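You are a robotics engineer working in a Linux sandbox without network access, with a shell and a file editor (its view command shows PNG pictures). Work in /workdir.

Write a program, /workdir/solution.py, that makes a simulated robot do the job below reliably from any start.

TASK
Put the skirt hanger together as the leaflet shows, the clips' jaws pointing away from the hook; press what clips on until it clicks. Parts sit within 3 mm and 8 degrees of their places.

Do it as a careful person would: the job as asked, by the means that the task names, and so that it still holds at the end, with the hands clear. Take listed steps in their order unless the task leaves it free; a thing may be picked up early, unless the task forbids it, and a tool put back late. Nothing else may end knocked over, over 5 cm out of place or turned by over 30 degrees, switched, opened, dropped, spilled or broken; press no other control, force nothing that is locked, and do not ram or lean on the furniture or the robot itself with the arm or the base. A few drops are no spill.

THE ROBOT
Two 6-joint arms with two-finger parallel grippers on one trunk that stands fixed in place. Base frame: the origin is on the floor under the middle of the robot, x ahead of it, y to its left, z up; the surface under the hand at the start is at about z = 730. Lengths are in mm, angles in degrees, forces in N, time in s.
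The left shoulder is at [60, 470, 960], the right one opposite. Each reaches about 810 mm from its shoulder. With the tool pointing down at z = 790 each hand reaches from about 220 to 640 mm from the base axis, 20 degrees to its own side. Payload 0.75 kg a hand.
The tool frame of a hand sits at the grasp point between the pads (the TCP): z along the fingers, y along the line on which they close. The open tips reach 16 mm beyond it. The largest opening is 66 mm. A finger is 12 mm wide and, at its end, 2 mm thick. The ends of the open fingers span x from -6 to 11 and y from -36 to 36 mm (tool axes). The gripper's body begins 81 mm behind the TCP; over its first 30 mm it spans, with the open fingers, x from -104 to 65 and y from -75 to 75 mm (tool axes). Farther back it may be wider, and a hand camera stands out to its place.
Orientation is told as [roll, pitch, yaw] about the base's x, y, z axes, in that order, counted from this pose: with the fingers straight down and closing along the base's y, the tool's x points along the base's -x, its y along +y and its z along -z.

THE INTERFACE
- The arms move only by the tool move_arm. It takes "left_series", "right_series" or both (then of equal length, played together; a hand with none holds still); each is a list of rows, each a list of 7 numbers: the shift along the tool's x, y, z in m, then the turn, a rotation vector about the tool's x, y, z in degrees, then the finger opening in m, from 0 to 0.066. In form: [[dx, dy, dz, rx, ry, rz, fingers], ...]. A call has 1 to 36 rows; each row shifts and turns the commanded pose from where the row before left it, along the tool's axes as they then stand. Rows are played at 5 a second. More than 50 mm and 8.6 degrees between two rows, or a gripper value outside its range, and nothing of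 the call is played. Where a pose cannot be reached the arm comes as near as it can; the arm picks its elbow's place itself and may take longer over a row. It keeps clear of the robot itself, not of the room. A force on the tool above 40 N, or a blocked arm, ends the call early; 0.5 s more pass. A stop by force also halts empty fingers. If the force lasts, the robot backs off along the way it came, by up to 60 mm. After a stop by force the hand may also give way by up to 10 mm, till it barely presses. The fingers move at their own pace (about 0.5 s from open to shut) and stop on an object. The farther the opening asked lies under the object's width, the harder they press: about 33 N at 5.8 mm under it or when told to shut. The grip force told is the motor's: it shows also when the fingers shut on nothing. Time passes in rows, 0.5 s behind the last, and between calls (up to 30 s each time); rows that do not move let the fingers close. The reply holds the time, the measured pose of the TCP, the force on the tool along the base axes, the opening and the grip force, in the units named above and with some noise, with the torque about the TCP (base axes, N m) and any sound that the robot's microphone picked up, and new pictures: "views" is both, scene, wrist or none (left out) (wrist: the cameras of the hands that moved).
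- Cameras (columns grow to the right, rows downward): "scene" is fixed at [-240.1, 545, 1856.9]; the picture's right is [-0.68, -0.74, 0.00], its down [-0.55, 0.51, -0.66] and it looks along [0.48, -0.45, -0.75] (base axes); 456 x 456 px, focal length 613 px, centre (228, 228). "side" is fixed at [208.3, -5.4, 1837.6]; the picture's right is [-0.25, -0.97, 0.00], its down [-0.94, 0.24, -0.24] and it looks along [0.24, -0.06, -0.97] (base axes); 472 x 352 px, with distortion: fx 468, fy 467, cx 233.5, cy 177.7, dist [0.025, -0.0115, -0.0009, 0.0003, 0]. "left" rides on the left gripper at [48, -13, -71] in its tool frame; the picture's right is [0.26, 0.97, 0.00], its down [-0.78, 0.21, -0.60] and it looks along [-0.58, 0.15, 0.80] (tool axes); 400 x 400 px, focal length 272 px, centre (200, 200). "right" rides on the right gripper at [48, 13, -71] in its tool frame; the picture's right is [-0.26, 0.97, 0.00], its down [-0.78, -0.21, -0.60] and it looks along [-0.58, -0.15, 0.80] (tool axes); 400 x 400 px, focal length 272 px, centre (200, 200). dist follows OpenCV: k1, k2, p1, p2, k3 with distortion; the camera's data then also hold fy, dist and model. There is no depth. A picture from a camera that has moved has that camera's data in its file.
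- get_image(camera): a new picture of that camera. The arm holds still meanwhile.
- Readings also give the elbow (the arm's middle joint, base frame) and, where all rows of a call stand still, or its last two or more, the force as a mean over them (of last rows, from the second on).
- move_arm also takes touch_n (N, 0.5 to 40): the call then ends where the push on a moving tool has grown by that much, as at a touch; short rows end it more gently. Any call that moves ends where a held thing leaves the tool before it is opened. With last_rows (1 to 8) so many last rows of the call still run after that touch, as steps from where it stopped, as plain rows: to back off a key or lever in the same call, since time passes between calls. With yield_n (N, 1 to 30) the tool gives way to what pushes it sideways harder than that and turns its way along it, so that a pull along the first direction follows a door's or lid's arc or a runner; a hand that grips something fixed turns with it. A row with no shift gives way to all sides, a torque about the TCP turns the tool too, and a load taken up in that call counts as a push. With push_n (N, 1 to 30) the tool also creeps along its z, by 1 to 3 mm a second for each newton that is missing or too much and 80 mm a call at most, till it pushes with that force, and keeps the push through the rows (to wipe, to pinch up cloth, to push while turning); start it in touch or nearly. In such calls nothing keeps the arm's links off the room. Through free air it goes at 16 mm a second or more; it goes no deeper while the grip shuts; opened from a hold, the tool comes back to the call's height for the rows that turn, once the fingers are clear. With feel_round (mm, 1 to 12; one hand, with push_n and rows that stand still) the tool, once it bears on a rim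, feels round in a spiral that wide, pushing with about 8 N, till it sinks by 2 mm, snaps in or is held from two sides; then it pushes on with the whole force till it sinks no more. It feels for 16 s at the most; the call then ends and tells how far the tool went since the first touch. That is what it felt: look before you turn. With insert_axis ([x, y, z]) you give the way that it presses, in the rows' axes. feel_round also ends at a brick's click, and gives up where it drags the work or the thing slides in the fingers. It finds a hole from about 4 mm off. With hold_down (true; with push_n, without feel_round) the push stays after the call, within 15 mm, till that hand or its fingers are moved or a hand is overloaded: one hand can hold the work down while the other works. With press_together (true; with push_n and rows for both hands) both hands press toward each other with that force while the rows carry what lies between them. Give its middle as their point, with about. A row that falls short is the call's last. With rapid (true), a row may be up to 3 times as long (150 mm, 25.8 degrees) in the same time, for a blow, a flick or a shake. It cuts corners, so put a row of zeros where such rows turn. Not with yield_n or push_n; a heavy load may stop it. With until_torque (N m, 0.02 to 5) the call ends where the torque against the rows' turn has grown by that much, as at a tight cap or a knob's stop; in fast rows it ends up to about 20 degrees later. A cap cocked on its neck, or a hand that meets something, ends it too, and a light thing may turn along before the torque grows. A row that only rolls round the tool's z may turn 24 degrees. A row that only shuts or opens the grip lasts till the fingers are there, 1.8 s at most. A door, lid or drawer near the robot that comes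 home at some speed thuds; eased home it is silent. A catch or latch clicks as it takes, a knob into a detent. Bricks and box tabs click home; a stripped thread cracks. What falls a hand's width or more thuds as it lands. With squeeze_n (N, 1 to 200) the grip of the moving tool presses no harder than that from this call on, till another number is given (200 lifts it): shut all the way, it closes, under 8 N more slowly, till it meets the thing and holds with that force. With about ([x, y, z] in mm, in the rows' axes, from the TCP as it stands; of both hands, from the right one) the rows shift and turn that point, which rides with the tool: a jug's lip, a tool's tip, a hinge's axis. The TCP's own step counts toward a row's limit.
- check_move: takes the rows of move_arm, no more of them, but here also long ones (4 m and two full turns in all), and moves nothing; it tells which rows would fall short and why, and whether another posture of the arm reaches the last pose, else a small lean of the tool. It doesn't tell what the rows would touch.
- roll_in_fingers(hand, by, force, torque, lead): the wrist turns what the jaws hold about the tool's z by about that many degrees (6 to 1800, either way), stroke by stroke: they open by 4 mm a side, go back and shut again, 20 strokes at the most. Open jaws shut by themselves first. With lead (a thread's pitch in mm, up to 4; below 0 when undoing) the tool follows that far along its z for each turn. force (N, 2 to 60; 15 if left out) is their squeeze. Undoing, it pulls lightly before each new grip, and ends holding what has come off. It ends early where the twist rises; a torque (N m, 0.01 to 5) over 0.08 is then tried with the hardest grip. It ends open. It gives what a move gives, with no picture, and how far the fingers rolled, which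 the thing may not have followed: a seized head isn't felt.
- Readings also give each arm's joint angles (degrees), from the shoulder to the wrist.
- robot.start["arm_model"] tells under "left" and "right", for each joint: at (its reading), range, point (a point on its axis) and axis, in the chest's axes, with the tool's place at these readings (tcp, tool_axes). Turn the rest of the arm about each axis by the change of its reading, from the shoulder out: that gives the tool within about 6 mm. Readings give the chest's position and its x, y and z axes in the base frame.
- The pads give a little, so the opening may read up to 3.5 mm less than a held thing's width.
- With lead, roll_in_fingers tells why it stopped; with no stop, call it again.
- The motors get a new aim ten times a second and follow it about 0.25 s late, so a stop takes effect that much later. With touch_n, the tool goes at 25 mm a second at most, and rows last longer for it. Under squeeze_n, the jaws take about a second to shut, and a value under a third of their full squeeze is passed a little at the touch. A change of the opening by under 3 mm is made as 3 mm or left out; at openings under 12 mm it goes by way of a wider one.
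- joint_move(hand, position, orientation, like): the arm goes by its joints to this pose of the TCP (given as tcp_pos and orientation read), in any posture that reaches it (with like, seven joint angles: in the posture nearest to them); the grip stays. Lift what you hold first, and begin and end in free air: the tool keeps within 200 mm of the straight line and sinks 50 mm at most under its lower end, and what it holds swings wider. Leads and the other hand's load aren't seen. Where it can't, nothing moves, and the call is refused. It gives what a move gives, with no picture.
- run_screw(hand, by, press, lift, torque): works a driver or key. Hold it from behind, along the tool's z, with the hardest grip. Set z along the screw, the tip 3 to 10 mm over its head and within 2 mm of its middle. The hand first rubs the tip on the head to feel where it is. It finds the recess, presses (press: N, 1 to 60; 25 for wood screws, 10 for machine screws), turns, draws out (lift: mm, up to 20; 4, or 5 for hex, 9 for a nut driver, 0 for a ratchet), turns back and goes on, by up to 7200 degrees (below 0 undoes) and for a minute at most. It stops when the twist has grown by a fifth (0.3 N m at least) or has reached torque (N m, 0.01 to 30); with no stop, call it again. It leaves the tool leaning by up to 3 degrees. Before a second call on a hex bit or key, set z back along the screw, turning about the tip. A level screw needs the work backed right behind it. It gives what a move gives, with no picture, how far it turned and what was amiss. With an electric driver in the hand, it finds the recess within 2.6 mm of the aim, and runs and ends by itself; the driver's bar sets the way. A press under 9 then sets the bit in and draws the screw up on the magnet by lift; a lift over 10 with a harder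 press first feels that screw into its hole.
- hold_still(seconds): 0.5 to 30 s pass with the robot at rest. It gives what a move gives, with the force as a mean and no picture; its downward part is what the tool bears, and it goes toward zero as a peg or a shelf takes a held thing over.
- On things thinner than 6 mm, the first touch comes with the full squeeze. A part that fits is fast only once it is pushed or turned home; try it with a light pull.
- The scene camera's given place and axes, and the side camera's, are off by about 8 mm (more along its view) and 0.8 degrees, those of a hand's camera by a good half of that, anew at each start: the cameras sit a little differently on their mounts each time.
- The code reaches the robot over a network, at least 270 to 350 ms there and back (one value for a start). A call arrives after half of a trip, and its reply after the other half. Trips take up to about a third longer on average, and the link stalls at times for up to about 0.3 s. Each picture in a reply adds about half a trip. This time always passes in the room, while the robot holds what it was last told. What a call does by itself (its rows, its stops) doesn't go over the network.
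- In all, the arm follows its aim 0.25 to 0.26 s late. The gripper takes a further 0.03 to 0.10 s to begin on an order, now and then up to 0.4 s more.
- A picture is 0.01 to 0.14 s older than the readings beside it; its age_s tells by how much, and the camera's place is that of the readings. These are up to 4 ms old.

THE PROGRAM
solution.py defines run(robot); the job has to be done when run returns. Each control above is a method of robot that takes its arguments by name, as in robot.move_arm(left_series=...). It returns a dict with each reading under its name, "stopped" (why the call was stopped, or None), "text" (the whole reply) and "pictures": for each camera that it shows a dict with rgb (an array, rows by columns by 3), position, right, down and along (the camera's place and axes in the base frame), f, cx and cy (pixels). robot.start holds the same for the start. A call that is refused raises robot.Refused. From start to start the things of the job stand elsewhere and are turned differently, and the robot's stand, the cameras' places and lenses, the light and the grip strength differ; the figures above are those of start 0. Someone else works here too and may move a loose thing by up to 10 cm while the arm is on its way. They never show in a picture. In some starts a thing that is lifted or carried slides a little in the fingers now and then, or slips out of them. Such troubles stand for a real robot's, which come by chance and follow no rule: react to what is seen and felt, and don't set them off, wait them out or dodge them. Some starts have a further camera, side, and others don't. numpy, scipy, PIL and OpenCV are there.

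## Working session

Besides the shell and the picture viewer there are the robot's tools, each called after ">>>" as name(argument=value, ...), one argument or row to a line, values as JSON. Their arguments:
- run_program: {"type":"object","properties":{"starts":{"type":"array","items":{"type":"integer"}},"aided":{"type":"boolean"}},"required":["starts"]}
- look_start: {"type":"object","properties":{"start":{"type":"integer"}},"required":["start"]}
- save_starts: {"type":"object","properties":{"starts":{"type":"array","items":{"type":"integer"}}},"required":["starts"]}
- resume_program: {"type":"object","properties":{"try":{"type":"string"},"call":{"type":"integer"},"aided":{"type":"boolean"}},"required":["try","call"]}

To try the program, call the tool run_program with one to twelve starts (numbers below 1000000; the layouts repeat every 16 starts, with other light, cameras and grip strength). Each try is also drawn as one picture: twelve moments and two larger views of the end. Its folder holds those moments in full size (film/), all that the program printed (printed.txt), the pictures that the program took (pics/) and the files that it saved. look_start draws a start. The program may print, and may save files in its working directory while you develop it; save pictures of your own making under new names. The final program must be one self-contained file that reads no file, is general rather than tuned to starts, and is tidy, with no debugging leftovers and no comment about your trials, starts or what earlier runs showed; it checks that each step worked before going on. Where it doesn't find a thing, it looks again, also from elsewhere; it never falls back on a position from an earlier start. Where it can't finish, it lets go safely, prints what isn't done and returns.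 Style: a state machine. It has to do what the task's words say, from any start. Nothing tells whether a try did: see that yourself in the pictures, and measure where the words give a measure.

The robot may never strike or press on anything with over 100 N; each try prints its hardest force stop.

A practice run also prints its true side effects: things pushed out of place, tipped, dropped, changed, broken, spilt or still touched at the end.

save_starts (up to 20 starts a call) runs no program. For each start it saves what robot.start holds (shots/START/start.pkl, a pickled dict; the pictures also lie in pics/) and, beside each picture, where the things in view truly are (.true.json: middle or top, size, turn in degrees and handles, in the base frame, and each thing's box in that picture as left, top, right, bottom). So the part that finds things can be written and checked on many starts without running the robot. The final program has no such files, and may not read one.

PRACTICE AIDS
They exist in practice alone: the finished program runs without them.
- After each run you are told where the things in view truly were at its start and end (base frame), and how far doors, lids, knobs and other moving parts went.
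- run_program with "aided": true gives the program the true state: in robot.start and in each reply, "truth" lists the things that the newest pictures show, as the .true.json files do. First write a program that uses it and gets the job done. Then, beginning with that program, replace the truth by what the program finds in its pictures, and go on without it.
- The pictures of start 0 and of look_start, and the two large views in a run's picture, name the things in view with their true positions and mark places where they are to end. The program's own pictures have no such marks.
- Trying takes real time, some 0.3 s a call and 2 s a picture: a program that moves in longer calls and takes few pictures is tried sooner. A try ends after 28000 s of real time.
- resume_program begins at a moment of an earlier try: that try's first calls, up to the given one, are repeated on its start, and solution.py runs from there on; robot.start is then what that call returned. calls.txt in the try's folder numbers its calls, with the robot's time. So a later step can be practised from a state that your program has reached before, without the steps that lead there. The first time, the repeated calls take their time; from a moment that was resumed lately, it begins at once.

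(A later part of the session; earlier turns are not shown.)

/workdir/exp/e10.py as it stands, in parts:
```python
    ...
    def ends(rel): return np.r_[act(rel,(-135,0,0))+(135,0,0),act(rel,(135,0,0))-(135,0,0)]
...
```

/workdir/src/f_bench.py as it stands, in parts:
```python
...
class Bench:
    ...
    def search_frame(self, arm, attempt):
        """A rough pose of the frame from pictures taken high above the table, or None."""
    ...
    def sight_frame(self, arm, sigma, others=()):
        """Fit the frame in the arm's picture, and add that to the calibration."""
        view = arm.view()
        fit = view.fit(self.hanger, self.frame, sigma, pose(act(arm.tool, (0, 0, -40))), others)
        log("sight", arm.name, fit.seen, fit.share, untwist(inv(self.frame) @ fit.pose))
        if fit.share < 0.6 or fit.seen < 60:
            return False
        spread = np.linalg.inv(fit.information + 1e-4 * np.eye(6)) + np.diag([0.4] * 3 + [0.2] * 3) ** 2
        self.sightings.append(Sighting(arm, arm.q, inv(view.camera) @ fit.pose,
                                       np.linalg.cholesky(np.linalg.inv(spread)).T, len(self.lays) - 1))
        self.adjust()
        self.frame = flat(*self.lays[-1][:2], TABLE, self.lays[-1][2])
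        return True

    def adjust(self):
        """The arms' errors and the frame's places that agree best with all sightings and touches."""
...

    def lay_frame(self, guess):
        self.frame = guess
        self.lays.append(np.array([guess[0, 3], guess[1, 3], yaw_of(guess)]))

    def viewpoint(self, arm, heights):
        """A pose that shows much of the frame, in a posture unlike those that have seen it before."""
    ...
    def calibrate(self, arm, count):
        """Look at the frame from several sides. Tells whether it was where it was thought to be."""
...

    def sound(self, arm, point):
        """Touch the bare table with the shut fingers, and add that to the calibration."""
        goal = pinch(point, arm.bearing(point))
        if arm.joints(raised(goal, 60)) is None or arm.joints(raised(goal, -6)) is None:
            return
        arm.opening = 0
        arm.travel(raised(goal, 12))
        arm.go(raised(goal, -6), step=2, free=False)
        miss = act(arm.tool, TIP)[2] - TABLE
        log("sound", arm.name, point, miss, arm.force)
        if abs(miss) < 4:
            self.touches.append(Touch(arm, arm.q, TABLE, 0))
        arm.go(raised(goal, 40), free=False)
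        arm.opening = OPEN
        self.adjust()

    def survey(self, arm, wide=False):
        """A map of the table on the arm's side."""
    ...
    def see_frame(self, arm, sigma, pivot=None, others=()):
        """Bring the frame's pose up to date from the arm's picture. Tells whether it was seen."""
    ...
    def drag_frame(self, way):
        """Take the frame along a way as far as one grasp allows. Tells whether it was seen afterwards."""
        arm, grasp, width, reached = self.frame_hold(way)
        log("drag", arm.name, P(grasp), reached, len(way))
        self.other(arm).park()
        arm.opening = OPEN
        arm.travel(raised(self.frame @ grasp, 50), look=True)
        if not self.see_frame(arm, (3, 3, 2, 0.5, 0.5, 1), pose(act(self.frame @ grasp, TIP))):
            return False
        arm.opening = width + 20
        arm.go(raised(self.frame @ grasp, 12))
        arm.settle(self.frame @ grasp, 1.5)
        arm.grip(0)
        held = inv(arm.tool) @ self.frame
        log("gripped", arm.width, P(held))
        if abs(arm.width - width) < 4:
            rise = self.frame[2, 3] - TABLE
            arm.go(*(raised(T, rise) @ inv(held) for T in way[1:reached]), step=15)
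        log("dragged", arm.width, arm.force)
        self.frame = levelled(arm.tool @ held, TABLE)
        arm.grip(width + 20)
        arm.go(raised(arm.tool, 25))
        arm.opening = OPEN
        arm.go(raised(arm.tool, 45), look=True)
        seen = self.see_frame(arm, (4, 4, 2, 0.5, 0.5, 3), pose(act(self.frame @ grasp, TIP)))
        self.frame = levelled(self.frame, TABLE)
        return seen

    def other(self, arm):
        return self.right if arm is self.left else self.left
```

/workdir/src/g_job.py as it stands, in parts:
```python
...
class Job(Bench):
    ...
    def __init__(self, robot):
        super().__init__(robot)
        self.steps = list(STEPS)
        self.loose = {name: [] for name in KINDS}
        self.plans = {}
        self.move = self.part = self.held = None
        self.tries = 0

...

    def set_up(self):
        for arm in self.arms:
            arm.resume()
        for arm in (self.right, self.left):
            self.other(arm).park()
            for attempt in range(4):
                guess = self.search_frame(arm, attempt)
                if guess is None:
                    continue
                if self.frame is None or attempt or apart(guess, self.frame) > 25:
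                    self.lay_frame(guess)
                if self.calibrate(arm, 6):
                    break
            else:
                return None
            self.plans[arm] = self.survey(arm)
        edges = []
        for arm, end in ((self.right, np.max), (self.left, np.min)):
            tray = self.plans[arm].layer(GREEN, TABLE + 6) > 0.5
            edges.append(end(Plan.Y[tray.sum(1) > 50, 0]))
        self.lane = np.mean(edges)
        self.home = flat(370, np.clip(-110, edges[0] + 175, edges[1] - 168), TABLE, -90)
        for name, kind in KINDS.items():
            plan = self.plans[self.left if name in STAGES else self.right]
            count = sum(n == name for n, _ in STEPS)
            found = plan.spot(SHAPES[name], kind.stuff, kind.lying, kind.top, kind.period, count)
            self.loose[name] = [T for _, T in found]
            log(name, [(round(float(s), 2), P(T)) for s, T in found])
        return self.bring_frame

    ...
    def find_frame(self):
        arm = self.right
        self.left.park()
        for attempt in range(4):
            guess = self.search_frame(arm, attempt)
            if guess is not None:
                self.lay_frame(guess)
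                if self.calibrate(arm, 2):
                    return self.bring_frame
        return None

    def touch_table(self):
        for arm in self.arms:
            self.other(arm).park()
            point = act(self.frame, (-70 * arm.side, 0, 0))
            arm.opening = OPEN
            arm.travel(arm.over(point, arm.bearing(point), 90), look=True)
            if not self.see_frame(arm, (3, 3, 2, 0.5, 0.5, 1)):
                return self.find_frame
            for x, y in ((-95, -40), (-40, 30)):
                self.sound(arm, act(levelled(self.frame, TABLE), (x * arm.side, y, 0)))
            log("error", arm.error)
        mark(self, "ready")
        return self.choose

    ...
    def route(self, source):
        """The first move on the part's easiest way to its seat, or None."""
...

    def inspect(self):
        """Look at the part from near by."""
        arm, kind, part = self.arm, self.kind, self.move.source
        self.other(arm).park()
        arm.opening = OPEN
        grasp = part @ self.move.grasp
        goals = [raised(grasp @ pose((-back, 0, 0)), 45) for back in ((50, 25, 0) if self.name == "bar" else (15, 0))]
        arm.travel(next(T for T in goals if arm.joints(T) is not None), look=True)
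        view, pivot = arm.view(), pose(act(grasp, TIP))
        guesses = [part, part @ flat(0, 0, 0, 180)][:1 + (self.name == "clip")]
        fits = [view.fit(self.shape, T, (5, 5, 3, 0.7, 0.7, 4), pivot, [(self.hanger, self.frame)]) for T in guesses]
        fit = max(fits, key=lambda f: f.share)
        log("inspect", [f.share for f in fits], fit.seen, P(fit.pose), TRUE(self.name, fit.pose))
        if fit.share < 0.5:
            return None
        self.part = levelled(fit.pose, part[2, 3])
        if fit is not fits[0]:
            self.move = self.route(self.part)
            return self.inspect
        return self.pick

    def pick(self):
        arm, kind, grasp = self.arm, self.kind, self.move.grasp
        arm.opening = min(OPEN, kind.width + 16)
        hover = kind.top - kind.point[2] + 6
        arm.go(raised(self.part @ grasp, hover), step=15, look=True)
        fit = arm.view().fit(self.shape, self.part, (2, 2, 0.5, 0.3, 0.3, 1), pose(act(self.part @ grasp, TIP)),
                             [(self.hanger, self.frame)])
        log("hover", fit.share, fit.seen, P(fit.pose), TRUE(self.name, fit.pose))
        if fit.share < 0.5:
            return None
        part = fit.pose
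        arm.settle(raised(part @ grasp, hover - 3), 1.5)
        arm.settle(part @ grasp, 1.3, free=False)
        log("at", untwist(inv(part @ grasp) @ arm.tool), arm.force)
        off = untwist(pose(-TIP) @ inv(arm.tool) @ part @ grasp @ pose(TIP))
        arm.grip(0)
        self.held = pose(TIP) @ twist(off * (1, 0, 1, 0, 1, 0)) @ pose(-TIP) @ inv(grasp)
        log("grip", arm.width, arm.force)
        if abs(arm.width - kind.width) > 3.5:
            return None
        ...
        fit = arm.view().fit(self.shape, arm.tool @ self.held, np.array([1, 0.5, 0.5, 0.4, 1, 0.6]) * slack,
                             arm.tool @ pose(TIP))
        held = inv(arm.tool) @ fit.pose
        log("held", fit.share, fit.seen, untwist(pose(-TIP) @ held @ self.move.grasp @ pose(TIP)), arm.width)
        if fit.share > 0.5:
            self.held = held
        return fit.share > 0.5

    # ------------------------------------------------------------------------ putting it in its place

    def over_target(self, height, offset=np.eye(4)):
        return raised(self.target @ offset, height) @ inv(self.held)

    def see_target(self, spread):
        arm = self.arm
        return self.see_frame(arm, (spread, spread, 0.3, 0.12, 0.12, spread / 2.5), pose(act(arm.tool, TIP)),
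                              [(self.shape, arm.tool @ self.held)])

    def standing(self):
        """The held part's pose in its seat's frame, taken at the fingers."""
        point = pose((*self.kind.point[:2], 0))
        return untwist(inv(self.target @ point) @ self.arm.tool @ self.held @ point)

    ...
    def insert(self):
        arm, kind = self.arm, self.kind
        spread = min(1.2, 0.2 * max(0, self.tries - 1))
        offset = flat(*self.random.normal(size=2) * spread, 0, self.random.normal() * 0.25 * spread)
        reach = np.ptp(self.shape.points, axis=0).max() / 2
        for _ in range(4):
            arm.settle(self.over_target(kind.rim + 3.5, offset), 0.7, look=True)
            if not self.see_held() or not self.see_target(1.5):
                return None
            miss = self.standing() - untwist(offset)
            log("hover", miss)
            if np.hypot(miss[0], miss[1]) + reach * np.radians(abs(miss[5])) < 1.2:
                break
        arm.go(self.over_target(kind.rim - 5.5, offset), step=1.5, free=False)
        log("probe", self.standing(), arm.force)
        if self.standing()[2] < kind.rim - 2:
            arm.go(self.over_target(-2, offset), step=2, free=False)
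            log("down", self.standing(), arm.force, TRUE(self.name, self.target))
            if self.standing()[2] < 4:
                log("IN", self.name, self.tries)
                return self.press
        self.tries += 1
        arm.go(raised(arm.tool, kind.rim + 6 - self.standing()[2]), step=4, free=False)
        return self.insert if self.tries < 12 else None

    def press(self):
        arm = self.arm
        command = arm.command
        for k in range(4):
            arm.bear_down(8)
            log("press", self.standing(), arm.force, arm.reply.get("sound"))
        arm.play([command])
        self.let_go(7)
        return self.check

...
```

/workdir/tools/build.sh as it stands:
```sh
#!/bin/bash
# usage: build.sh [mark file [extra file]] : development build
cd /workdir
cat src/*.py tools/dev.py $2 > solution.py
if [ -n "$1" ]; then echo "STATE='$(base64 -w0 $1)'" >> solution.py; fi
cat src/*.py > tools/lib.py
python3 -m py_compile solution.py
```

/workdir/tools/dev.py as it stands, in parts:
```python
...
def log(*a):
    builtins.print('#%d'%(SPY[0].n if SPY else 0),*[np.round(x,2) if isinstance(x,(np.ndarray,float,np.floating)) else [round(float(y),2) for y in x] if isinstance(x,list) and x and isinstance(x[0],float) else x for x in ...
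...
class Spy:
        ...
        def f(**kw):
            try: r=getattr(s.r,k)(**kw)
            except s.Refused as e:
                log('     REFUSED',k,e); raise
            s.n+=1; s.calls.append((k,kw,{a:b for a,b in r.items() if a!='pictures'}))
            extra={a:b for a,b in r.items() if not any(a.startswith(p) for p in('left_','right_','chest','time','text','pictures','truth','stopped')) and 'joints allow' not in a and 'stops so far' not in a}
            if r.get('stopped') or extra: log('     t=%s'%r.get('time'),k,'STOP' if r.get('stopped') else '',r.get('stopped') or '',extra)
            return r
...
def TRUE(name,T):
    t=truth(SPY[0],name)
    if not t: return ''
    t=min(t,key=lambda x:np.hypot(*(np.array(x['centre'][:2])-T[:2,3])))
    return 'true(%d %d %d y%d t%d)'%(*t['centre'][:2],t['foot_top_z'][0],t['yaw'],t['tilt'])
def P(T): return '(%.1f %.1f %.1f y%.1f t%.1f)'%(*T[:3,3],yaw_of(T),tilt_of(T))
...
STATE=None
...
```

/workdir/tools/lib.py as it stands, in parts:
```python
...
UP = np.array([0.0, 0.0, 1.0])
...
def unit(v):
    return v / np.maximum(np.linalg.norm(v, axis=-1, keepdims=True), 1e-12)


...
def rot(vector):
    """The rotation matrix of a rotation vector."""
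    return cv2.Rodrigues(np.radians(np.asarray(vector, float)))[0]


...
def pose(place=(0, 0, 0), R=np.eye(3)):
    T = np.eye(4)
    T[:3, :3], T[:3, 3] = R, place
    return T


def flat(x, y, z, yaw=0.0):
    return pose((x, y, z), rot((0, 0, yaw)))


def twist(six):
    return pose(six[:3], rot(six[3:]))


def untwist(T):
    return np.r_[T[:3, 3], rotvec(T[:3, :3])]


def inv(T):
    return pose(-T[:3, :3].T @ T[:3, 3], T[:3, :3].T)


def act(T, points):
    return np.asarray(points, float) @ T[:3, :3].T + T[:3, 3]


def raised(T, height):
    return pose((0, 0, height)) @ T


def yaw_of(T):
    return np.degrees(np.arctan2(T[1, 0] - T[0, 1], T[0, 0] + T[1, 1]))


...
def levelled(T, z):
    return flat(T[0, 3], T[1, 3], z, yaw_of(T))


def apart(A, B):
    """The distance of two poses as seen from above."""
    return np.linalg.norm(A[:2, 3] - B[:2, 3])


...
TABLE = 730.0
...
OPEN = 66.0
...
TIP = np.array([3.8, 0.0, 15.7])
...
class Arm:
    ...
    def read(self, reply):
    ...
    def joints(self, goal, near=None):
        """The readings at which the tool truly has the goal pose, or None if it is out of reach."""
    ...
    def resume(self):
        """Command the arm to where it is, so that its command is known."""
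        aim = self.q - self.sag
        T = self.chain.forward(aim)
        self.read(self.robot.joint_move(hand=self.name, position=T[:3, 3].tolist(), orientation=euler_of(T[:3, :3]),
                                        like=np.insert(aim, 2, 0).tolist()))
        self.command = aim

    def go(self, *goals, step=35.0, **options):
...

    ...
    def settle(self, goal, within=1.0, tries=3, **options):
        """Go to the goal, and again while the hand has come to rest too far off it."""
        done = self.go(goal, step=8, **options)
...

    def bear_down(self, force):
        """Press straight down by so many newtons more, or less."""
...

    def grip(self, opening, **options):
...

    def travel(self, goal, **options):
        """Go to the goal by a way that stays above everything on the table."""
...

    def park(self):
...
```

View /workdir/v/m.png

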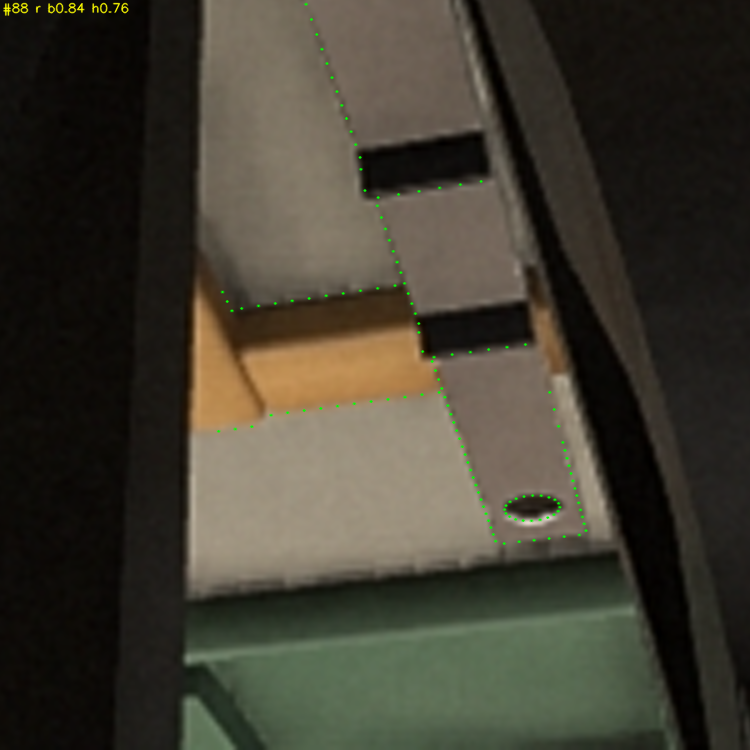

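```bash
cd /workdir && python3 - <<'EOF'
p='src/f_bench.py'; s=open(p).read()
s=s.replace('''        self.frame = flat(*self.lays[-1][:2], TABLE, self.lays[-1][2])
        return True
''','''        self.frame = self.lay(-1)
        return True
''')
s=s.replace('''    def lay_frame(self, guess):
        self.frame = guess
        self.lays.append(np.array([guess[0, 3], guess[1, 3], yaw_of(guess)]))
''','''    def lay(self, index):
        return flat(*self.lays[index][:2], TABLE, self.lays[index][2])
''')
s=s.replace('''    def sound(self, arm, point):''','''    def locate(self, arm, count):
        """Search for the frame and take so many sightings of it. Tells whether it was found."""
        self.other(arm).park()
        for attempt in range(6):
            guess = self.search_frame(arm, attempt)
            if guess is not None:
                self.frame = guess
                self.lays.append(np.array([guess[0, 3], guess[1, 3], yaw_of(guess)]))
                if self.calibrate(arm, count):
                    return True
        return False

    def tie(self, arm, lay):
        """If the arm finds the frame where it saw it before, the other arm's sightings since are of the same place."""
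        self.other(arm).park()
        self.frame = self.lay(lay)
        arm.travel(self.viewpoint(arm, (100, 150)), look=True)
        if not self.see_frame(arm, (3, 3, 3, 0.7, 0.7, 1)) or apart(self.frame, self.lay(lay)) > 3:
            return False
        self.sightings = [s._replace(lay=len(self.lays) - 1) if s.lay == lay else s for s in self.sightings]
        self.adjust()
        self.frame = self.lay(-1)
        return True

    def sound(self, arm, point):''')
s=s.replace('''        arm.settle(self.frame @ grasp, 1.5)
        arm.grip(0)''','''        arm.settle(self.frame @ grasp, 1.5, free=False)
        arm.grip(0)''')
open(p,'w').write(s)

p='src/g_job.py'; s=open(p).read()
a=s.index('    def set_up(self)'); b=s.index('        edges = []')
s=s[:a]+'''    def set_up(self):
        """Calibrate the arms in turn, until both have seen the frame in one place."""
        lays = {}
        for arm in self.arms:
            arm.resume()
        for arm in (self.right, self.left) * 3:
            if arm in lays and self.tie(arm, lays[arm]):
                return self.map_table
            if not self.locate(arm, 2 if arm in lays else 6):
                break
            lays[arm] = len(self.lays) - 1
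        return None

    def map_table(self):
        for arm in (self.right, self.left):
            self.other(arm).park()
            self.plans[arm] = self.survey(arm)
'''+s[b:]
a=s.index('        arm = self.right\n        self.left.park()'); b=s.index('    def touch_table')
s=s[:a]+'''        return self.bring_frame if self.locate(self.right, 2) else None

'''+s[b:]
a=s.index('    def inspect(self)'); b=s.index('    # ------------------------------------------------------------------------ putting')
s=s[:a]+'''    def inspect(self):
        """Look at the part from near by, at a bar from over one of its ends."""
        arm, kind, part = self.arm, self.kind, self.move.source
        self.other(arm).park()
        arm.opening = OPEN
        grasp = part @ self.move.grasp
        along = unit(grasp[:3, 0] * (1, 1, 0))
        shifts = (100, -160, -50, 0) if self.name == "bar" else (-15, 0)
        goals = [pose(along * shift + UP * 40) @ grasp for shift in shifts]
        arm.travel(next(T for T in goals if arm.joints(T) is not None), look=True)
        view, pivot = arm.view(), pose(act(grasp, TIP))
        guesses = [part, part @ flat(0, 0, 0, 180)][:1 + (self.name == "clip")]
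        fits = [view.fit(self.shape, T, (5, 5, 3, 0.7, 0.7, 4), pivot, [(self.hanger, self.frame)]) for T in guesses]
        fit = max(fits, key=lambda f: f.share)
        log("inspect", [f.share for f in fits], fit.seen, P(fit.pose), TRUE(self.name, fit.pose))
        if fit.share < 0.5:
            return None
        self.part = view.fit(self.shape, levelled(fit.pose, part[2, 3]), (2, 2, 0.1, 0.1, 0.1, 1),
                             pose(act(arm.tool, TIP)), [(self.hanger, self.frame)]).pose
        log("level", P(self.part))
        if fit is not fits[0]:
            self.move = self.route(self.part)
            return self.inspect
        return self.pick

    def pick(self):
        arm, kind, grasp = self.arm, self.kind, self.move.grasp
        arm.opening = min(OPEN, kind.width + 16)
        hover = kind.top - kind.point[2] + 6
        lengthwise = 0.05 if self.name == "bar" else 1.5
        arm.go(raised(self.part @ grasp, hover), step=15, look=True)
        fit = arm.view().fit(self.shape, self.part, (lengthwise, 1.5, 0.05, 0.05, 0.05, 1),
                             self.part @ pose(kind.point), [(self.hanger, self.frame)])
        log("hover", fit.share, fit.seen, P(fit.pose), TRUE(self.name, fit.pose))
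        if fit.share < 0.5:
            return None
        part = fit.pose
        arm.settle(raised(part @ grasp, hover - 3), 1.5)
        arm.settle(part @ grasp, 1.3, free=False)
        log("at", untwist(inv(part @ grasp) @ arm.tool), arm.force)
        arm.grip(0, look=True)
        log("grip", arm.width, arm.force)
        if abs(arm.width - kind.width) > 3.5:
            return None
        off = untwist(pose(-TIP) @ inv(arm.tool) @ part @ grasp @ pose(TIP))
        part = arm.tool @ pose(TIP) @ twist(off * (1, 0, 1, 0, 1, 0)) @ pose(-TIP) @ inv(grasp)
        fit = arm.view().fit(self.shape, part, (lengthwise / 2, 0.7, 0.05, 0.1, 0.05, 0.7),
                             part @ pose(kind.point, rot((0, 0, kind.yaw))))
        self.held = self.appears = inv(arm.tool) @ fit.pose
        log("in hand", fit.share, untwist(inv(part) @ fit.pose))
        for _ in range(2):
            self.appears = inv(arm.tool) @ self.fit_held().pose
        log("appears", untwist(inv(self.held) @ self.appears))
        arm.go(raised(arm.tool, 25), step=10, free=False)
        self.tries = 0
        return self.carry

    def fit_held(self):
        arm = self.arm
        return arm.view().fit(self.shape, arm.tool @ self.appears, (1.5, 0.5, 1.5, 0.4, 1.5, 0.5), arm.tool @ pose(TIP))

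    def see_held(self):
        """Tells whether the part is in the hand, and takes note if it has slid there."""
        fit = self.fit_held()
        change = inv(self.arm.tool) @ fit.pose @ inv(self.appears)
        slide = untwist(pose(-TIP) @ change @ pose(TIP))
        log("held", fit.share, fit.seen, slide, self.arm.width)
        if fit.share > 0.5 and (np.linalg.norm(slide[:3]) > 1 or np.linalg.norm(slide[3:]) > 0.5):
            self.held, self.appears = change @ self.held, change @ self.appears
            log("SLID")
        return fit.share > 0.5

'''+s[b:]
s=s.replace("(spread, spread, 0.3, 0.12, 0.12, spread / 2.5)","(spread, spread, 0.1, 0.07, 0.07, spread / 2.5)")
s=s.replace("self.over_target(kind.rim - 5.5, offset), step=1.5","self.over_target(kind.rim - 6.5, offset), step=1.5")
s=s.replace('''            miss = self.standing() - untwist(offset)
            log("hover", miss)
''','''            miss = self.standing() - untwist(offset)
            log("hover", self.standing())
''')
s=s.replace("self.move = self.part = self.held = None","self.move = self.part = self.held = self.appears = None")
s=s.replace("for k in range(4):\n            arm.bear_down(8)","for k in range(2 if self.name == 'bar' else 4):\n            arm.bear_down(7)")
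open(p,'w').write(s)
EOF
tools/build.sh && cat > tools/o.sh <<'EOF'
#!/bin/bash
# o.sh RUN [grep -v pattern]
for r in /workdir/runs/$1*; do echo "== $(basename $r)"; grep -Ev "^#[0-9]+ (sight|search|STATE|held|see frame|level|at |appears|in hand|grip |dragged|gripped${2:+|$2})" $r/out.txt | cut -c1-${W:-170}; done
EOF
chmod +x tools/o.sh
```

```text
(no output)
```

>>> run_program(
  starts=[0,2,3],
  aided=true,
)

```text
start 0: the program ran to its end; ended at 467 s after 211 calls; force stops 0; side effects: hanger bar is still touched; picture: runs/023_start0/film.png
truly, at the start (base frame, mm): hanger frame middle [410.0, -50.0, 741.0], turned -90.0 degrees; clip bar middle [450.0, 180.0, 748.0], turned 0.0 degrees; clip bar middle [450.0, 223.0, 748.0], turned 0.0 degrees; clip bar middle [450.0, 266.0, 748.0], turned 0.0 degrees; side strip middle [450.0, 310.0, 747.0], turned -90.0 degrees; side strip middle [450.0, 356.0, 747.0], turned -90.0 degrees; skirt clip middle [335.0, -321.0, 745.0], turned -86.0 degrees; skirt clip middle [335.0, -394.0, 745.0], turned -95.0 degrees; skirt clip middle [335.0, -470.0, 745.0], turned -88.0 degrees; skirt clip middle [413.0, -321.0, 745.0], turned -86.0 degrees; skirt clip middle [413.0, -394.0, 745.0], turned -95.0 degrees; skirt clip middle [413.0, -470.0, 745.0], turned -88.0 degrees; hanger hook middle [534.0, -340.0, 746.0], turned -90.0 degrees; head plate middle [472.0, -455.0, 739.0], turned -90.0 degrees; size marker middle [523.0, -455.0, 743.0], turned -90.0 degrees; corner cap middle [575.0, -425.0, 742.0], turned 0.0 degrees
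truly, at the end (base frame, mm): hanger frame middle [389.0, -91.0, 741.0], turned -90.0 degrees; clip bar middle [424.0, -92.0, 743.0], turned 90.0 degrees; clip bar middle [366.0, -95.0, 764.0], turned 90.0 degrees; clip bar middle [450.0, 266.0, 748.0], turned 0.0 degrees; side strip middle [450.0, 310.0, 747.0], turned -90.0 degrees; side strip middle [450.0, 356.0, 747.0], turned -90.0 degrees; skirt clip middle [335.0, -321.0, 745.0], turned -86.0 degrees; skirt clip middle [335.0, -394.0, 745.0], turned -95.0 degrees; skirt clip middle [335.0, -470.0, 745.0], turned -88.0 degrees; skirt clip middle [413.0, -321.0, 745.0], turned -86.0 degrees; skirt clip middle [413.0, -394.0, 745.0], turned -95.0 degrees; skirt clip middle [413.0, -470.0, 745.0], turned -88.0 degrees; hanger hook middle [534.0, -340.0, 746.0], turned -90.0 degrees; head plate middle [472.0, -455.0, 739.0], turned -90.0 degrees; size marker middle [523.0, -455.0, 743.0], turned -90.0 degrees; corner cap middle [575.0, -425.0, 742.0], turned 0.0 degrees

start 2: the program ran to its end; ended at 675 s after 302 calls; force stops 0; side effects: hanger strip is still touched; picture: runs/023_start2/film.png
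truly, at the start (base frame, mm): hanger frame middle [418.0, -64.0, 741.0], turned -132.0 degrees; clip bar middle [450.0, 180.0, 748.0], turned 0.0 degrees; clip bar middle [450.0, 223.0, 748.0], turned 0.0 degrees; clip bar middle [450.0, 266.0, 748.0], turned 0.0 degrees; side strip middle [450.0, 310.0, 747.0], turned -90.0 degrees; side strip middle [450.0, 356.0, 747.0], turned -90.0 degrees; skirt clip middle [335.0, -321.0, 745.0], turned -86.0 degrees; skirt clip middle [335.0, -394.0, 745.0], turned -95.0 degrees; skirt clip middle [335.0, -470.0, 745.0], turned -88.0 degrees; skirt clip middle [413.0, -321.0, 745.0], turned -86.0 degrees; skirt clip middle [408.0, -394.0, 745.0], turned -27.0 degrees; skirt clip middle [413.0, -470.0, 745.0], turned -88.0 degrees; hanger hook middle [534.0, -340.0, 746.0], turned -90.0 degrees; head plate middle [472.0, -455.0, 739.0], turned -90.0 degrees; size marker middle [523.0, -455.0, 743.0], turned -90.0 degrees; corner cap middle [563.0, -462.0, 742.0], turned -109.0 degrees
truly, at the end (base frame, mm): hanger frame middle [380.0, -74.0, 741.0], turned -87.0 degrees; clip bar middle [416.0, -72.0, 743.0], turned -87.0 degrees; clip bar middle [355.0, -76.0, 743.0], turned -87.0 degrees; clip bar middle [295.0, -77.0, 743.0], turned -87.0 degrees; side strip middle [358.0, -209.0, 763.0], turned -87.0 degrees; side strip middle [450.0, 356.0, 747.0], turned -90.0 degrees; skirt clip middle [335.0, -321.0, 745.0], turned -86.0 degrees; skirt clip middle [335.0, -394.0, 745.0], turned -95.0 degrees; skirt clip middle [335.0, -470.0, 745.0], turned -88.0 degrees; skirt clip middle [413.0, -321.0, 745.0], turned -86.0 degrees; skirt clip middle [408.0, -394.0, 745.0], turned -27.0 degrees; skirt clip middle [413.0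, -470.0, 745.0], turned -88.0 degrees; hanger hook middle [534.0, -340.0, 746.0], turned -90.0 degrees; head plate middle [472.0, -455.0, 739.0], turned -90.0 degrees; size marker middle [523.0, -455.0, 743.0], turned -90.0 degrees; corner cap middle [563.0, -462.0, 742.0], turned -109.0 degrees

start 3: the program ran to its end; ended at 680 s after 298 calls; force stops 0; side effects: hanger strip is still touched; picture: runs/023_start3/film.png
truly, at the start (base frame, mm): hanger frame middle [399.0, -101.0, 741.0], turned -87.0 degrees; clip bar middle [450.0, 180.0, 748.0], turned 0.0 degrees; clip bar middle [450.0, 223.0, 748.0], turned 0.0 degrees; clip bar middle [450.0, 266.0, 748.0], turned 0.0 degrees; side strip middle [450.0, 310.0, 747.0], turned -90.0 degrees; side strip middle [450.0, 356.0, 747.0], turned -90.0 degrees; skirt clip middle [335.0, -321.0, 745.0], turned -86.0 degrees; skirt clip middle [335.0, -394.0, 745.0], turned -95.0 degrees; skirt clip middle [335.0, -470.0, 745.0], turned -88.0 degrees; skirt clip middle [413.0, -321.0, 745.0], turned -86.0 degrees; skirt clip middle [413.0, -394.0, 745.0], turned -95.0 degrees; skirt clip middle [413.0, -470.0, 745.0], turned -88.0 degrees; hanger hook middle [534.0, -340.0, 746.0], turned -90.0 degrees; head plate middle [472.0, -455.0, 739.0], turned -90.0 degrees; size marker middle [523.0, -455.0, 743.0], turned -90.0 degrees; corner cap middle [575.0, -425.0, 742.0], turned 0.0 degrees
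truly, at the end (base frame, mm): hanger frame middle [381.0, -97.0, 741.0], turned -90.0 degrees; clip bar middle [416.0, -97.0, 743.0], turned -90.0 degrees; clip bar middle [357.0, -97.0, 743.0], turned 90.0 degrees; clip bar middle [297.0, -98.0, 743.0], turned 90.0 degrees; side strip middle [357.0, -232.0, 749.0], turned 90.0 degrees; side strip middle [354.0, 38.0, 764.0], turned -89.0 degrees; skirt clip middle [335.0, -321.0, 745.0], turned -86.0 degrees; skirt clip middle [335.0, -394.0, 745.0], turned -95.0 degrees; skirt clip middle [335.0, -470.0, 745.0], turned -88.0 degrees; skirt clip middle [413.0, -321.0, 745.0], turned -86.0 degrees; skirt clip middle [413.0, -394.0, 745.0], turned -95.0 degrees; skirt clip middle [413.0, -470.0, 745.0], turned -88.0 degrees; hanger hook middle [534.0, -340.0, 746.0], turned -90.0 degrees; head plate middle [472.0, -455.0, 739.0], turned -90.0 degrees; size marker middle [523.0, -455.0, 743.0], turned -90.0 degrees; corner cap middle [575.0, -425.0, 742.0], turned 0.0 degrees
```

```bash
cd /workdir; W=130 tools/o.sh 023 'hover \[|clip \[|hook \[|plate \[|marker \[|cap \[|strip \[|bar \[|sound|drag|move |laid|error'
```

```text
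== 023_start0
#61 MARK ready t= 199.1 cpu 10
#63 inspect [0.97] 312.94 (435.3 182.9 744.6 y-179.4 t0.7) true(450 180 743 y0 t0)
#64 hover 0.9 285.4 (435.7 182.6 743.0 y-179.4 t0.0) true(450 180 743 y0 t0)
#70 SLID
#76 inspect [0.9] 302.0 (319.6 -89.1 736.5 y-89.8 t0.3) true(330 -91 738 y90 t0)
#77 hover 0.92 234.44 (319.0 -90.0 737.4 y-89.8 t0.1) true(330 -91 738 y90 t0)
#83 SLID
#92 probe [-1.29  1.34  8.59  0.2   0.26 -0.36] [1.3 1.  1.8]
#93 down [-0.04  0.27  0.02 -0.08 -0.03 -0.  ] [-2.2 -1.5  5.2] true(419 -96 738 y89 t0)
#93 IN bar 0
#94 press [-0.73  1.21 -0.25 -0.16  0.49 -0.02] [ 0.5  0.1 13.6] None
#95 press [-0.72  1.29 -0.42 -0.26  0.68 -0.43] [-1.5 -1.4 20. ] None
#99 CHECK bar 0.98 [-0.91  0.52 -1.13 -0.23  0.4   0.3 ] true(420 -96 738 y89 t0) true(384 -95 730 y-91 t0)
#99 MARK 1 t= 277.7 cpu 11
#101 inspect [0.98] 308.04 (435.4 225.9 744.9 y-179.5 t0.8) true(450 223 743 y0 t0)
#102 hover 0.95 284.17 (435.9 225.7 743.0 y-179.5 t0.0) true(450 223 743 y0 t0)
#115 inspect [0.92] 313.28 (319.1 -91.2 736.4 y-90.2 t0.2) true(330 -93 738 y89 t0)
#116 hover 0.88 236.34 (318.7 -92.1 737.4 y-90.2 t0.1) true(330 -93 738 y89 t0)
#127 probe [ 0.57 -0.1  13.15  0.13 -0.08  0.17] [-4.5 -5.2 12.6]
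#131 SLID
#140 probe [-1.1   0.96 12.75  0.31  0.26 -0.27] [-2.5 -2.  13. ]
#147 probe [-0.97 -0.21 12.87 -0.04  0.36 -0.1 ] [-1.2 -3.7 10.8]
#155 probe [-2.77  2.12 10.31  0.54  0.46  0.15] [-2.4 -3.7  3.1]
#156 down [-2.39  1.89  6.22  0.36  0.76  0.21] [-2.2 -0.5 14. ] true(363 -93 738 y90 t3)
#158 SLID
#164 probe [-1.27  1.48 12.53  0.15  0.06  0.19] [-5.1 -6.4  9.6]
#171 probe [-0.9   1.31 12.49  0.46  0.24 -0.08] [-3.1 -2.7 12.8]
#176 probe [-2.04  3.59 12.58  0.69  0.47  0.28] [-4.5 -6.5  8. ]
#180 probe [-3.21  2.82 12.35  0.39  0.45 -0.32] [-4.7 -5.1 11.3]
#192 probe [ 0.43  1.32 12.58  0.16 -0.13 -0.05] [-2.8 -5.6 11.9]
#198 probe [-2.85  1.65 12.64  0.46  0.33 -0.26] [-5.1 -5.9  7.3]
#206 probe [-1.24  0.78 12.4   0.15  0.23 -0.73] [-5.9 -6.7  8. ]
#209 SLID
#210 probe [ 1.15  1.04 13.03  0.13  0.04 -0.1 ] [-3.4 -5.8 10.7]
#211 END 1 t= 466.9 cpu 14
== 023_start2
#63 MARK ready t= 217.5 cpu 10
#65 inspect [0.91] 233.33 (462.0 170.8 744.8 y-0.7 t0.7) true(450 180 743 y0 t0)
#66 hover 0.83 179.98 (462.4 170.3 743.1 y-0.6 t0.1) true(450 180 743 y0 t0)
#78 inspect [0.95] 318.95 (317.9 -98.7 738.5 y-90.5 t0.3) true(313 -90 738 y-89 t0)
#79 hover 0.92 238.02 (318.1 -98.1 737.6 y-90.5 t0.0) true(313 -90 738 y-89 t0)
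#86 SLID
#90 probe [ 0.76 -0.08  7.62  0.17  0.27  0.26] [0.9 0.9 2.6]
#91 down [ 0.08 -0.27  0.31  0.07 -0.14  0.06] [-4.5 -6.1  3. ] true(404 -92 738 y-89 t0)
#91 IN bar 0
#92 press [-0.12 -0.16  0.21  0.07 -0.14  0.06] [-3.9 -5.3 11.1] None
#93 press [-0.2  -0.09 -0.06 -0.03 -0.23  0.06] [-3.9 -4.7 20.4] None
#97 CHECK bar 0.99 [-1.13  0.5   0.32 -0.04 -0.05  0.  ] true(404 -91 738 y-89 t0) true(368 -92 730 y-89 t0)
#97 MARK 1 t= 293.7 cpu 11
#99 inspect [0.9] 239.69 (463.3 213.8 745.3 y-0.6 t0.8) true(450 223 743 y0 t0)
#100 hover 0.79 178.52 (463.4 213.8 743.1 y-0.5 t0.0) true(450 223 743 y0 t0)
#115 inspect [0.95] 320.24 (319.1 -102.1 737.6 y-91.9 t0.2) true(314 -94 738 y-91 t0)
#116 hover 0.9 239.9 (319.0 -102.2 737.5 y-91.8 t0.0) true(314 -94 738 y-91 t0)
#124 SLID
#130 probe [-1.85  1.76  7.27  0.2   0.47  0.07] [-2.1 -3.6  2.1]
#131 down [-0.49 -0.23 -0.13  0.31  0.55 -0.04] [-0.3 -2.2  4.5] true(345 -92 738 y-88 t0)
#131 IN bar 0
#132 press [-0.54 -0.3  -0.33  0.11  0.67 -0.04] [ 0.5  0.4 12.5] None
#133 press [-0.5  -0.32 -0.59  0.    0.47 -0.03] [-1.4 -1.8 19.8] None
#137 CHECK bar 0.99 [-0.07 -1.47 -0.21  0.04  0.16 -0.08] true(345 -92 738 y-88 t0) true(370 -91 730 y-88 t0)
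#137 MARK 2 t= 378.5 cpu 12
#139 inspect [0.91] 244.87 (464.2 257.0 745.7 y-0.6 t0.8) true(450 266 743 y0 t0)
#140 hover 0.8 181.27 (464.4 257.1 743.1 y-0.5 t0.0) true(450 266 743 y0 t0)
#155 inspect [0.96] 319.35 (321.1 -99.9 737.6 y-90.6 t0.2) true(316 -92 738 y-89 t0)
#156 hover 0.95 235.6 (321.0 -99.9 737.5 y-90.5 t0.0) true(316 -92 738 y-89 t0)
#163 SLID
#176 probe [-0.86 -0.34  7.43  0.16  0.08  0.15] [-1.9 -3.8  2.1]
#177 down [-0.61  0.   -0.24  0.28 -0.04 -0.06] [-3.1 -3.1  6.4] true(286 -93 738 y-88 t0)
#177 IN bar 0
#178 press [-1.03  0.21 -0.45  0.28  0.07 -0.06] [-2.2 -2.4 15.9] None
#179 press [-1.35  0.21 -0.26  0.28  0.16 -0.16] [-0.3 -0.2 21.6] None
#183 CHECK bar 0.99 [-1.24  0.44 -0.76 -0.23  0.21 -0.02] true(286 -93 738 y-88 t0) true(371 -90 730 y-88 t0)
#183 MARK 3 t= 471.6 cpu 13
#185 inspect [0.83] 240.98 (463.2 299.4 744.4 y-90.9 t0.6) true(450 310 743 y-90 t0)
#186 hover 0.79 267.84 (464.4 299.8 743.1 y-90.9 t0.1) true(450 310 743 y-90 t0)
#198 inspect [0.86] 253.46 (350.7 10.3 743.0 y-89.2 t2.0) true(344 20 744 y-88 t0)
#199 hover 0.8 276.19 (351.2 10.5 743.0 y-89.4 t0.1) true(344 20 744 y-88 t0)
#214 probe [0.61 0.28 6.79 0.27 0.18 0.02] [-0.4 -0.9 16.9]
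#217 SLID
#218 probe [-0.8   0.16  6.57  0.14 -0.07 -0.13] [-1.9 -0.8 18.2]
#224 probe [-1.19  1.91  6.55  0.66  0.31 -0.15] [ 0.2  0.7 13.5]
#228 SLID
#229 probe [-1.08  1.7   6.74  0.25  0.54 -0.12] [-1.1 -0.9 16.1]
#232 SLID
#237 probe [-3.59  1.21  6.65  0.29  0.65  0.3 ] [-1.4 -2.9 14.3]
#241 SLID
#251 probe [-2.65  3.06  6.69  0.3   0.31  0.15] [-6.  -4.  13.8]
#253 SLID
#256 probe [-0.09  0.86  6.92  0.12 -0.07 -0.03] [-2.4 -1.5 19.1]
#268 probe [-1.56  0.98  6.88  0.23  0.12 -0.39] [-5.4 -4.5 13.1]
#273 probe [-2.13  0.53  6.78  0.13  0.01 -0.69] [-6.3 -5.3 14. ]
#282 probe [-0.14  1.45  6.8   0.22 -0.06  0.13] [-6.  -6.8 13.7]
#284 SLID
#292 probe [-1.43  4.39  5.35  0.36  0.06  0.31] [-6.3 -5.5 11.3]
#293 down [-2.27  5.22  4.99  0.67  0.35  0.34] [-2.4 -2.3 20.7] true(361 -211 749 y-87 t0)
#297 SLID
#301 probe [-2.78  2.4   6.61  0.48  0.38  0.34] [-6.7 -5.2 14.5]
#302 END 3 t= 674.4 cpu 16
== 023_start3
#62 MARK ready t= 217.7 cpu 10
#64 inspect [0.9] 233.22 (451.3 178.3 745.1 y-0.2 t0.9) true(450 180 743 y0 t0)
#65 hover 0.82 180.67 (452.2 177.9 743.1 y-0.1 t0.0) true(450 180 743 y0 t0)
#76 inspect [0.96] 317.83 (320.4 -95.3 737.2 y-90.1 t0.4) true(322 -94 738 y-90 t0)
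#77 hover 0.93 234.37 (320.4 -95.9 737.7 y-90.2 t0.1) true(322 -94 738 y-90 t0)
#86 probe [-0.09 -0.63  6.09 -0.13 -0.2  -0.22] [-6.3 -5.3  2.2]
#87 down [-0.75 -0.3   0.27 -0.04 -0.1  -0.11] [-1.9 -1.6  6.5] true(412 -94 738 y-90 t0)
#87 IN bar 0
#88 press [-0.97  0.12  0.16  0.06  0.01 -0.11] [-1.2  0.2 14.4] None
#89 press [-0.88  0.16 -0.44  0.16  0.01 -0.01] [-3.1 -2.  19.9] None
#93 CHECK bar 0.98 [ 0.95  0.06  1.04  0.16 -0.01  0.16] true(413 -94 738 y-90 t0) true(377 -93 730 y-90 t0)
#93 MARK 1 t= 289.8 cpu 11
#95 inspect [0.96] 302.87 (451.4 221.1 745.6 y179.9 t0.9) true(450 223 743 y0 t0)
#96 hover 0.82 292.52 (452.0 220.8 743.1 y179.9 t0.0) true(450 223 743 y0 t0)
#108 inspect [0.96] 318.94 (320.3 -96.5 737.2 y-90.3 t0.4) true(321 -95 738 y90 t0)
#109 hover 0.93 231.9 (319.9 -97.0 737.7 y-90.3 t0.1) true(321 -95 738 y90 t0)
#115 SLID
#119 probe [ 0.23 -1.61  7.61 -0.34 -0.25  0.2 ] [-2.3 -4.5  2.7]
#120 down [ 0.7  -1.45 -0.18 -0.14 -0.34  0.31] [-2.1 -3.5  5.4] true(352 -94 738 y90 t0)
#120 IN bar 0
#121 press [ 0.47 -1.14 -0.4  -0.05 -0.23  0.21] [ 1.2  0.7 15. ] None
#122 press [ 0.34 -1.05 -0.41 -0.05 -0.13  0.11] [-1.2 -1.4 21.2] None
#126 CHECK bar 0.97 [-0.06 -0.03  0.32 -0.02 -0.02  0.16] true(352 -94 738 y90 t0) true(377 -94 730 y-90 t0)
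#126 MARK 2 t= 363.5 cpu 12
#128 inspect [0.96] 299.56 (452.0 264.1 745.5 y179.9 t1.0) true(450 266 743 y0 t0)
#129 hover 0.83 292.81 (452.5 264.0 743.1 y179.9 t0.0) true(450 266 743 y0 t0)
#142 inspect [0.96] 319.0 (322.5 -96.9 737.3 y-89.6 t0.5) true(323 -96 738 y91 t0)
#143 hover 0.93 236.03 (322.2 -97.3 737.7 y-89.6 t0.1) true(323 -96 738 y91 t0)
#152 probe [-2.31  0.7  12.51  0.29  0.52  0.06] [ 0.  -1.2 13.2]
#163 probe [-2.32  1.2   8.3   0.37  0.52  0.5 ] [-0.8 -4.8  1.2]
#164 down [-4.31  2.11  1.12  0.35  1.12 -0.09] [-1.  -1.4  3. ] true(294 -89 738 y90 t1)
#164 IN bar 1
#165 press [-2.91  2.51 -0.33  0.37  0.72 -0.29] [-1.5 -1.4 10.9] None
#166 press [-2.89  2.63 -0.42  0.48  0.62 -0.49] [-1.3 -2.1 17.6] None
#170 CHECK bar 0.97 [ 0.76 -0.06  0.53  0.08 -0.08 -0.15] true(294 -91 738 y90 t0) true(379 -90 730 y-90 t0)
#170 MARK 3 t= 452.9 cpu 13
#172 inspect [0.9] 242.11 (451.9 307.6 745.0 y-90.0 t1.3) true(450 310 743 y-90 t0)
#173 hover 0.74 278.22 (455.0 308.2 743.0 y-90.0 t0.0) true(450 310 743 y-90 t0)
#179 SLID
#185 inspect [0.88] 237.81 (352.5 18.4 744.2 y90.5 t0.8) true(353 19 744 y-90 t0)
#186 hover 0.8 271.42 (351.7 18.2 743.2 y90.4 t0.0) true(353 19 744 y-90 t0)
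#198 probe [-1.    0.77  2.16  0.36  0.01  0.4 ] [0.7 0.2 1.8]
#199 down [-1.37  0.44  0.74  0.34  0.41  0.21] [0.  0.2 8.7] true(354 -223 745 y91 t0)
#199 IN strip 0
#200 press [-1.15  0.44  0.55  0.35  0.31  0.01] [-1.9 -1.  14. ] None
#201      t=521.8 move_arm   {'heard': 'snap'}
#201 press [-1.09  0.73 -0.66  0.34  0.41  0.01] [ 1.4  1.7 20.3] None
#202 press [-0.94  0.61 -0.75  0.24  0.31  0.11] [-0.9  0.9 22.5] None
#203 press [-0.69  0.73 -1.66  0.34  0.42  0.11] [ 3.5  3.5 32.3] None
#207 CHECK strip 0.79 [-0.36 -1.2   2.94 -0.27 -0.29 -0.21] true(354 -225 744 y90 t0) true(377 -90 730 y-90 t0)
#207 MARK 4 t= 531.5 cpu 14
#209 inspect [0.83] 243.39 (453.0 353.8 744.5 y-90.0 t1.2) true(450 356 743 y-90 t0)
#210 hover 0.72 275.73 (455.6 354.4 743.0 y-90.0 t0.0) true(450 356 743 y-90 t0)
#215 SLID
#221 probe [-0.15  0.18  7.19 -0.05  0.06  0.45] [-2.2  2.  10.7]
#226 probe [ 1.33  0.65  7.21 -0.02 -0.14 -0.1 ] [-4.   7.5  6.2]
#230 SLID
#234 probe [ 2.71  1.91  7.04  0.3  -0.56 -0.1 ] [ 2.9 -3.1 11.6]
#238 SLID
#239 probe [-1.4  -0.69  7.03 -0.23  0.18 -0.02] [-2.   5.1 11.9]
#242 probe [ 0.55  1.68  6.91  0.3  -0.16  0.16] [-0.2 -0.2 10. ]
#246 SLID
#247 probe [ 0.21 -0.05  6.94 -0.06 -0.39 -0.58] [-1.   2.9 10.9]
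#251 SLID
#253 probe [-0.11 -0.27  6.63  0.27 -0.14 -0.66] [-1.6  3.4  9.9]
#257 SLID
#267 probe [ 1.28 -0.27  6.91  0.18 -0.31  0.15] [-3.6  6.4  8.4]
#271 SLID
#275 probe [-0.02  0.99  6.85  0.17 -0.15  0.52] [-4.1  7.1 10.4]
#279 SLID
#280 probe [-0.94  1.37  6.9   0.23  0.07  0.09] [-0.8  2.5 10.5]
#283 SLID
#290 probe [ 0.88  0.54  6.67  0.53 -0.16 -0.39] [-3.9  7.4  9.2]
#294 SLID
#297 probe [-0.36 -1.12  6.74  0.17 -0.01  0.69] [-4.5  5.3 10.6]
#298 END 4 t= 680.2 cpu 17
```

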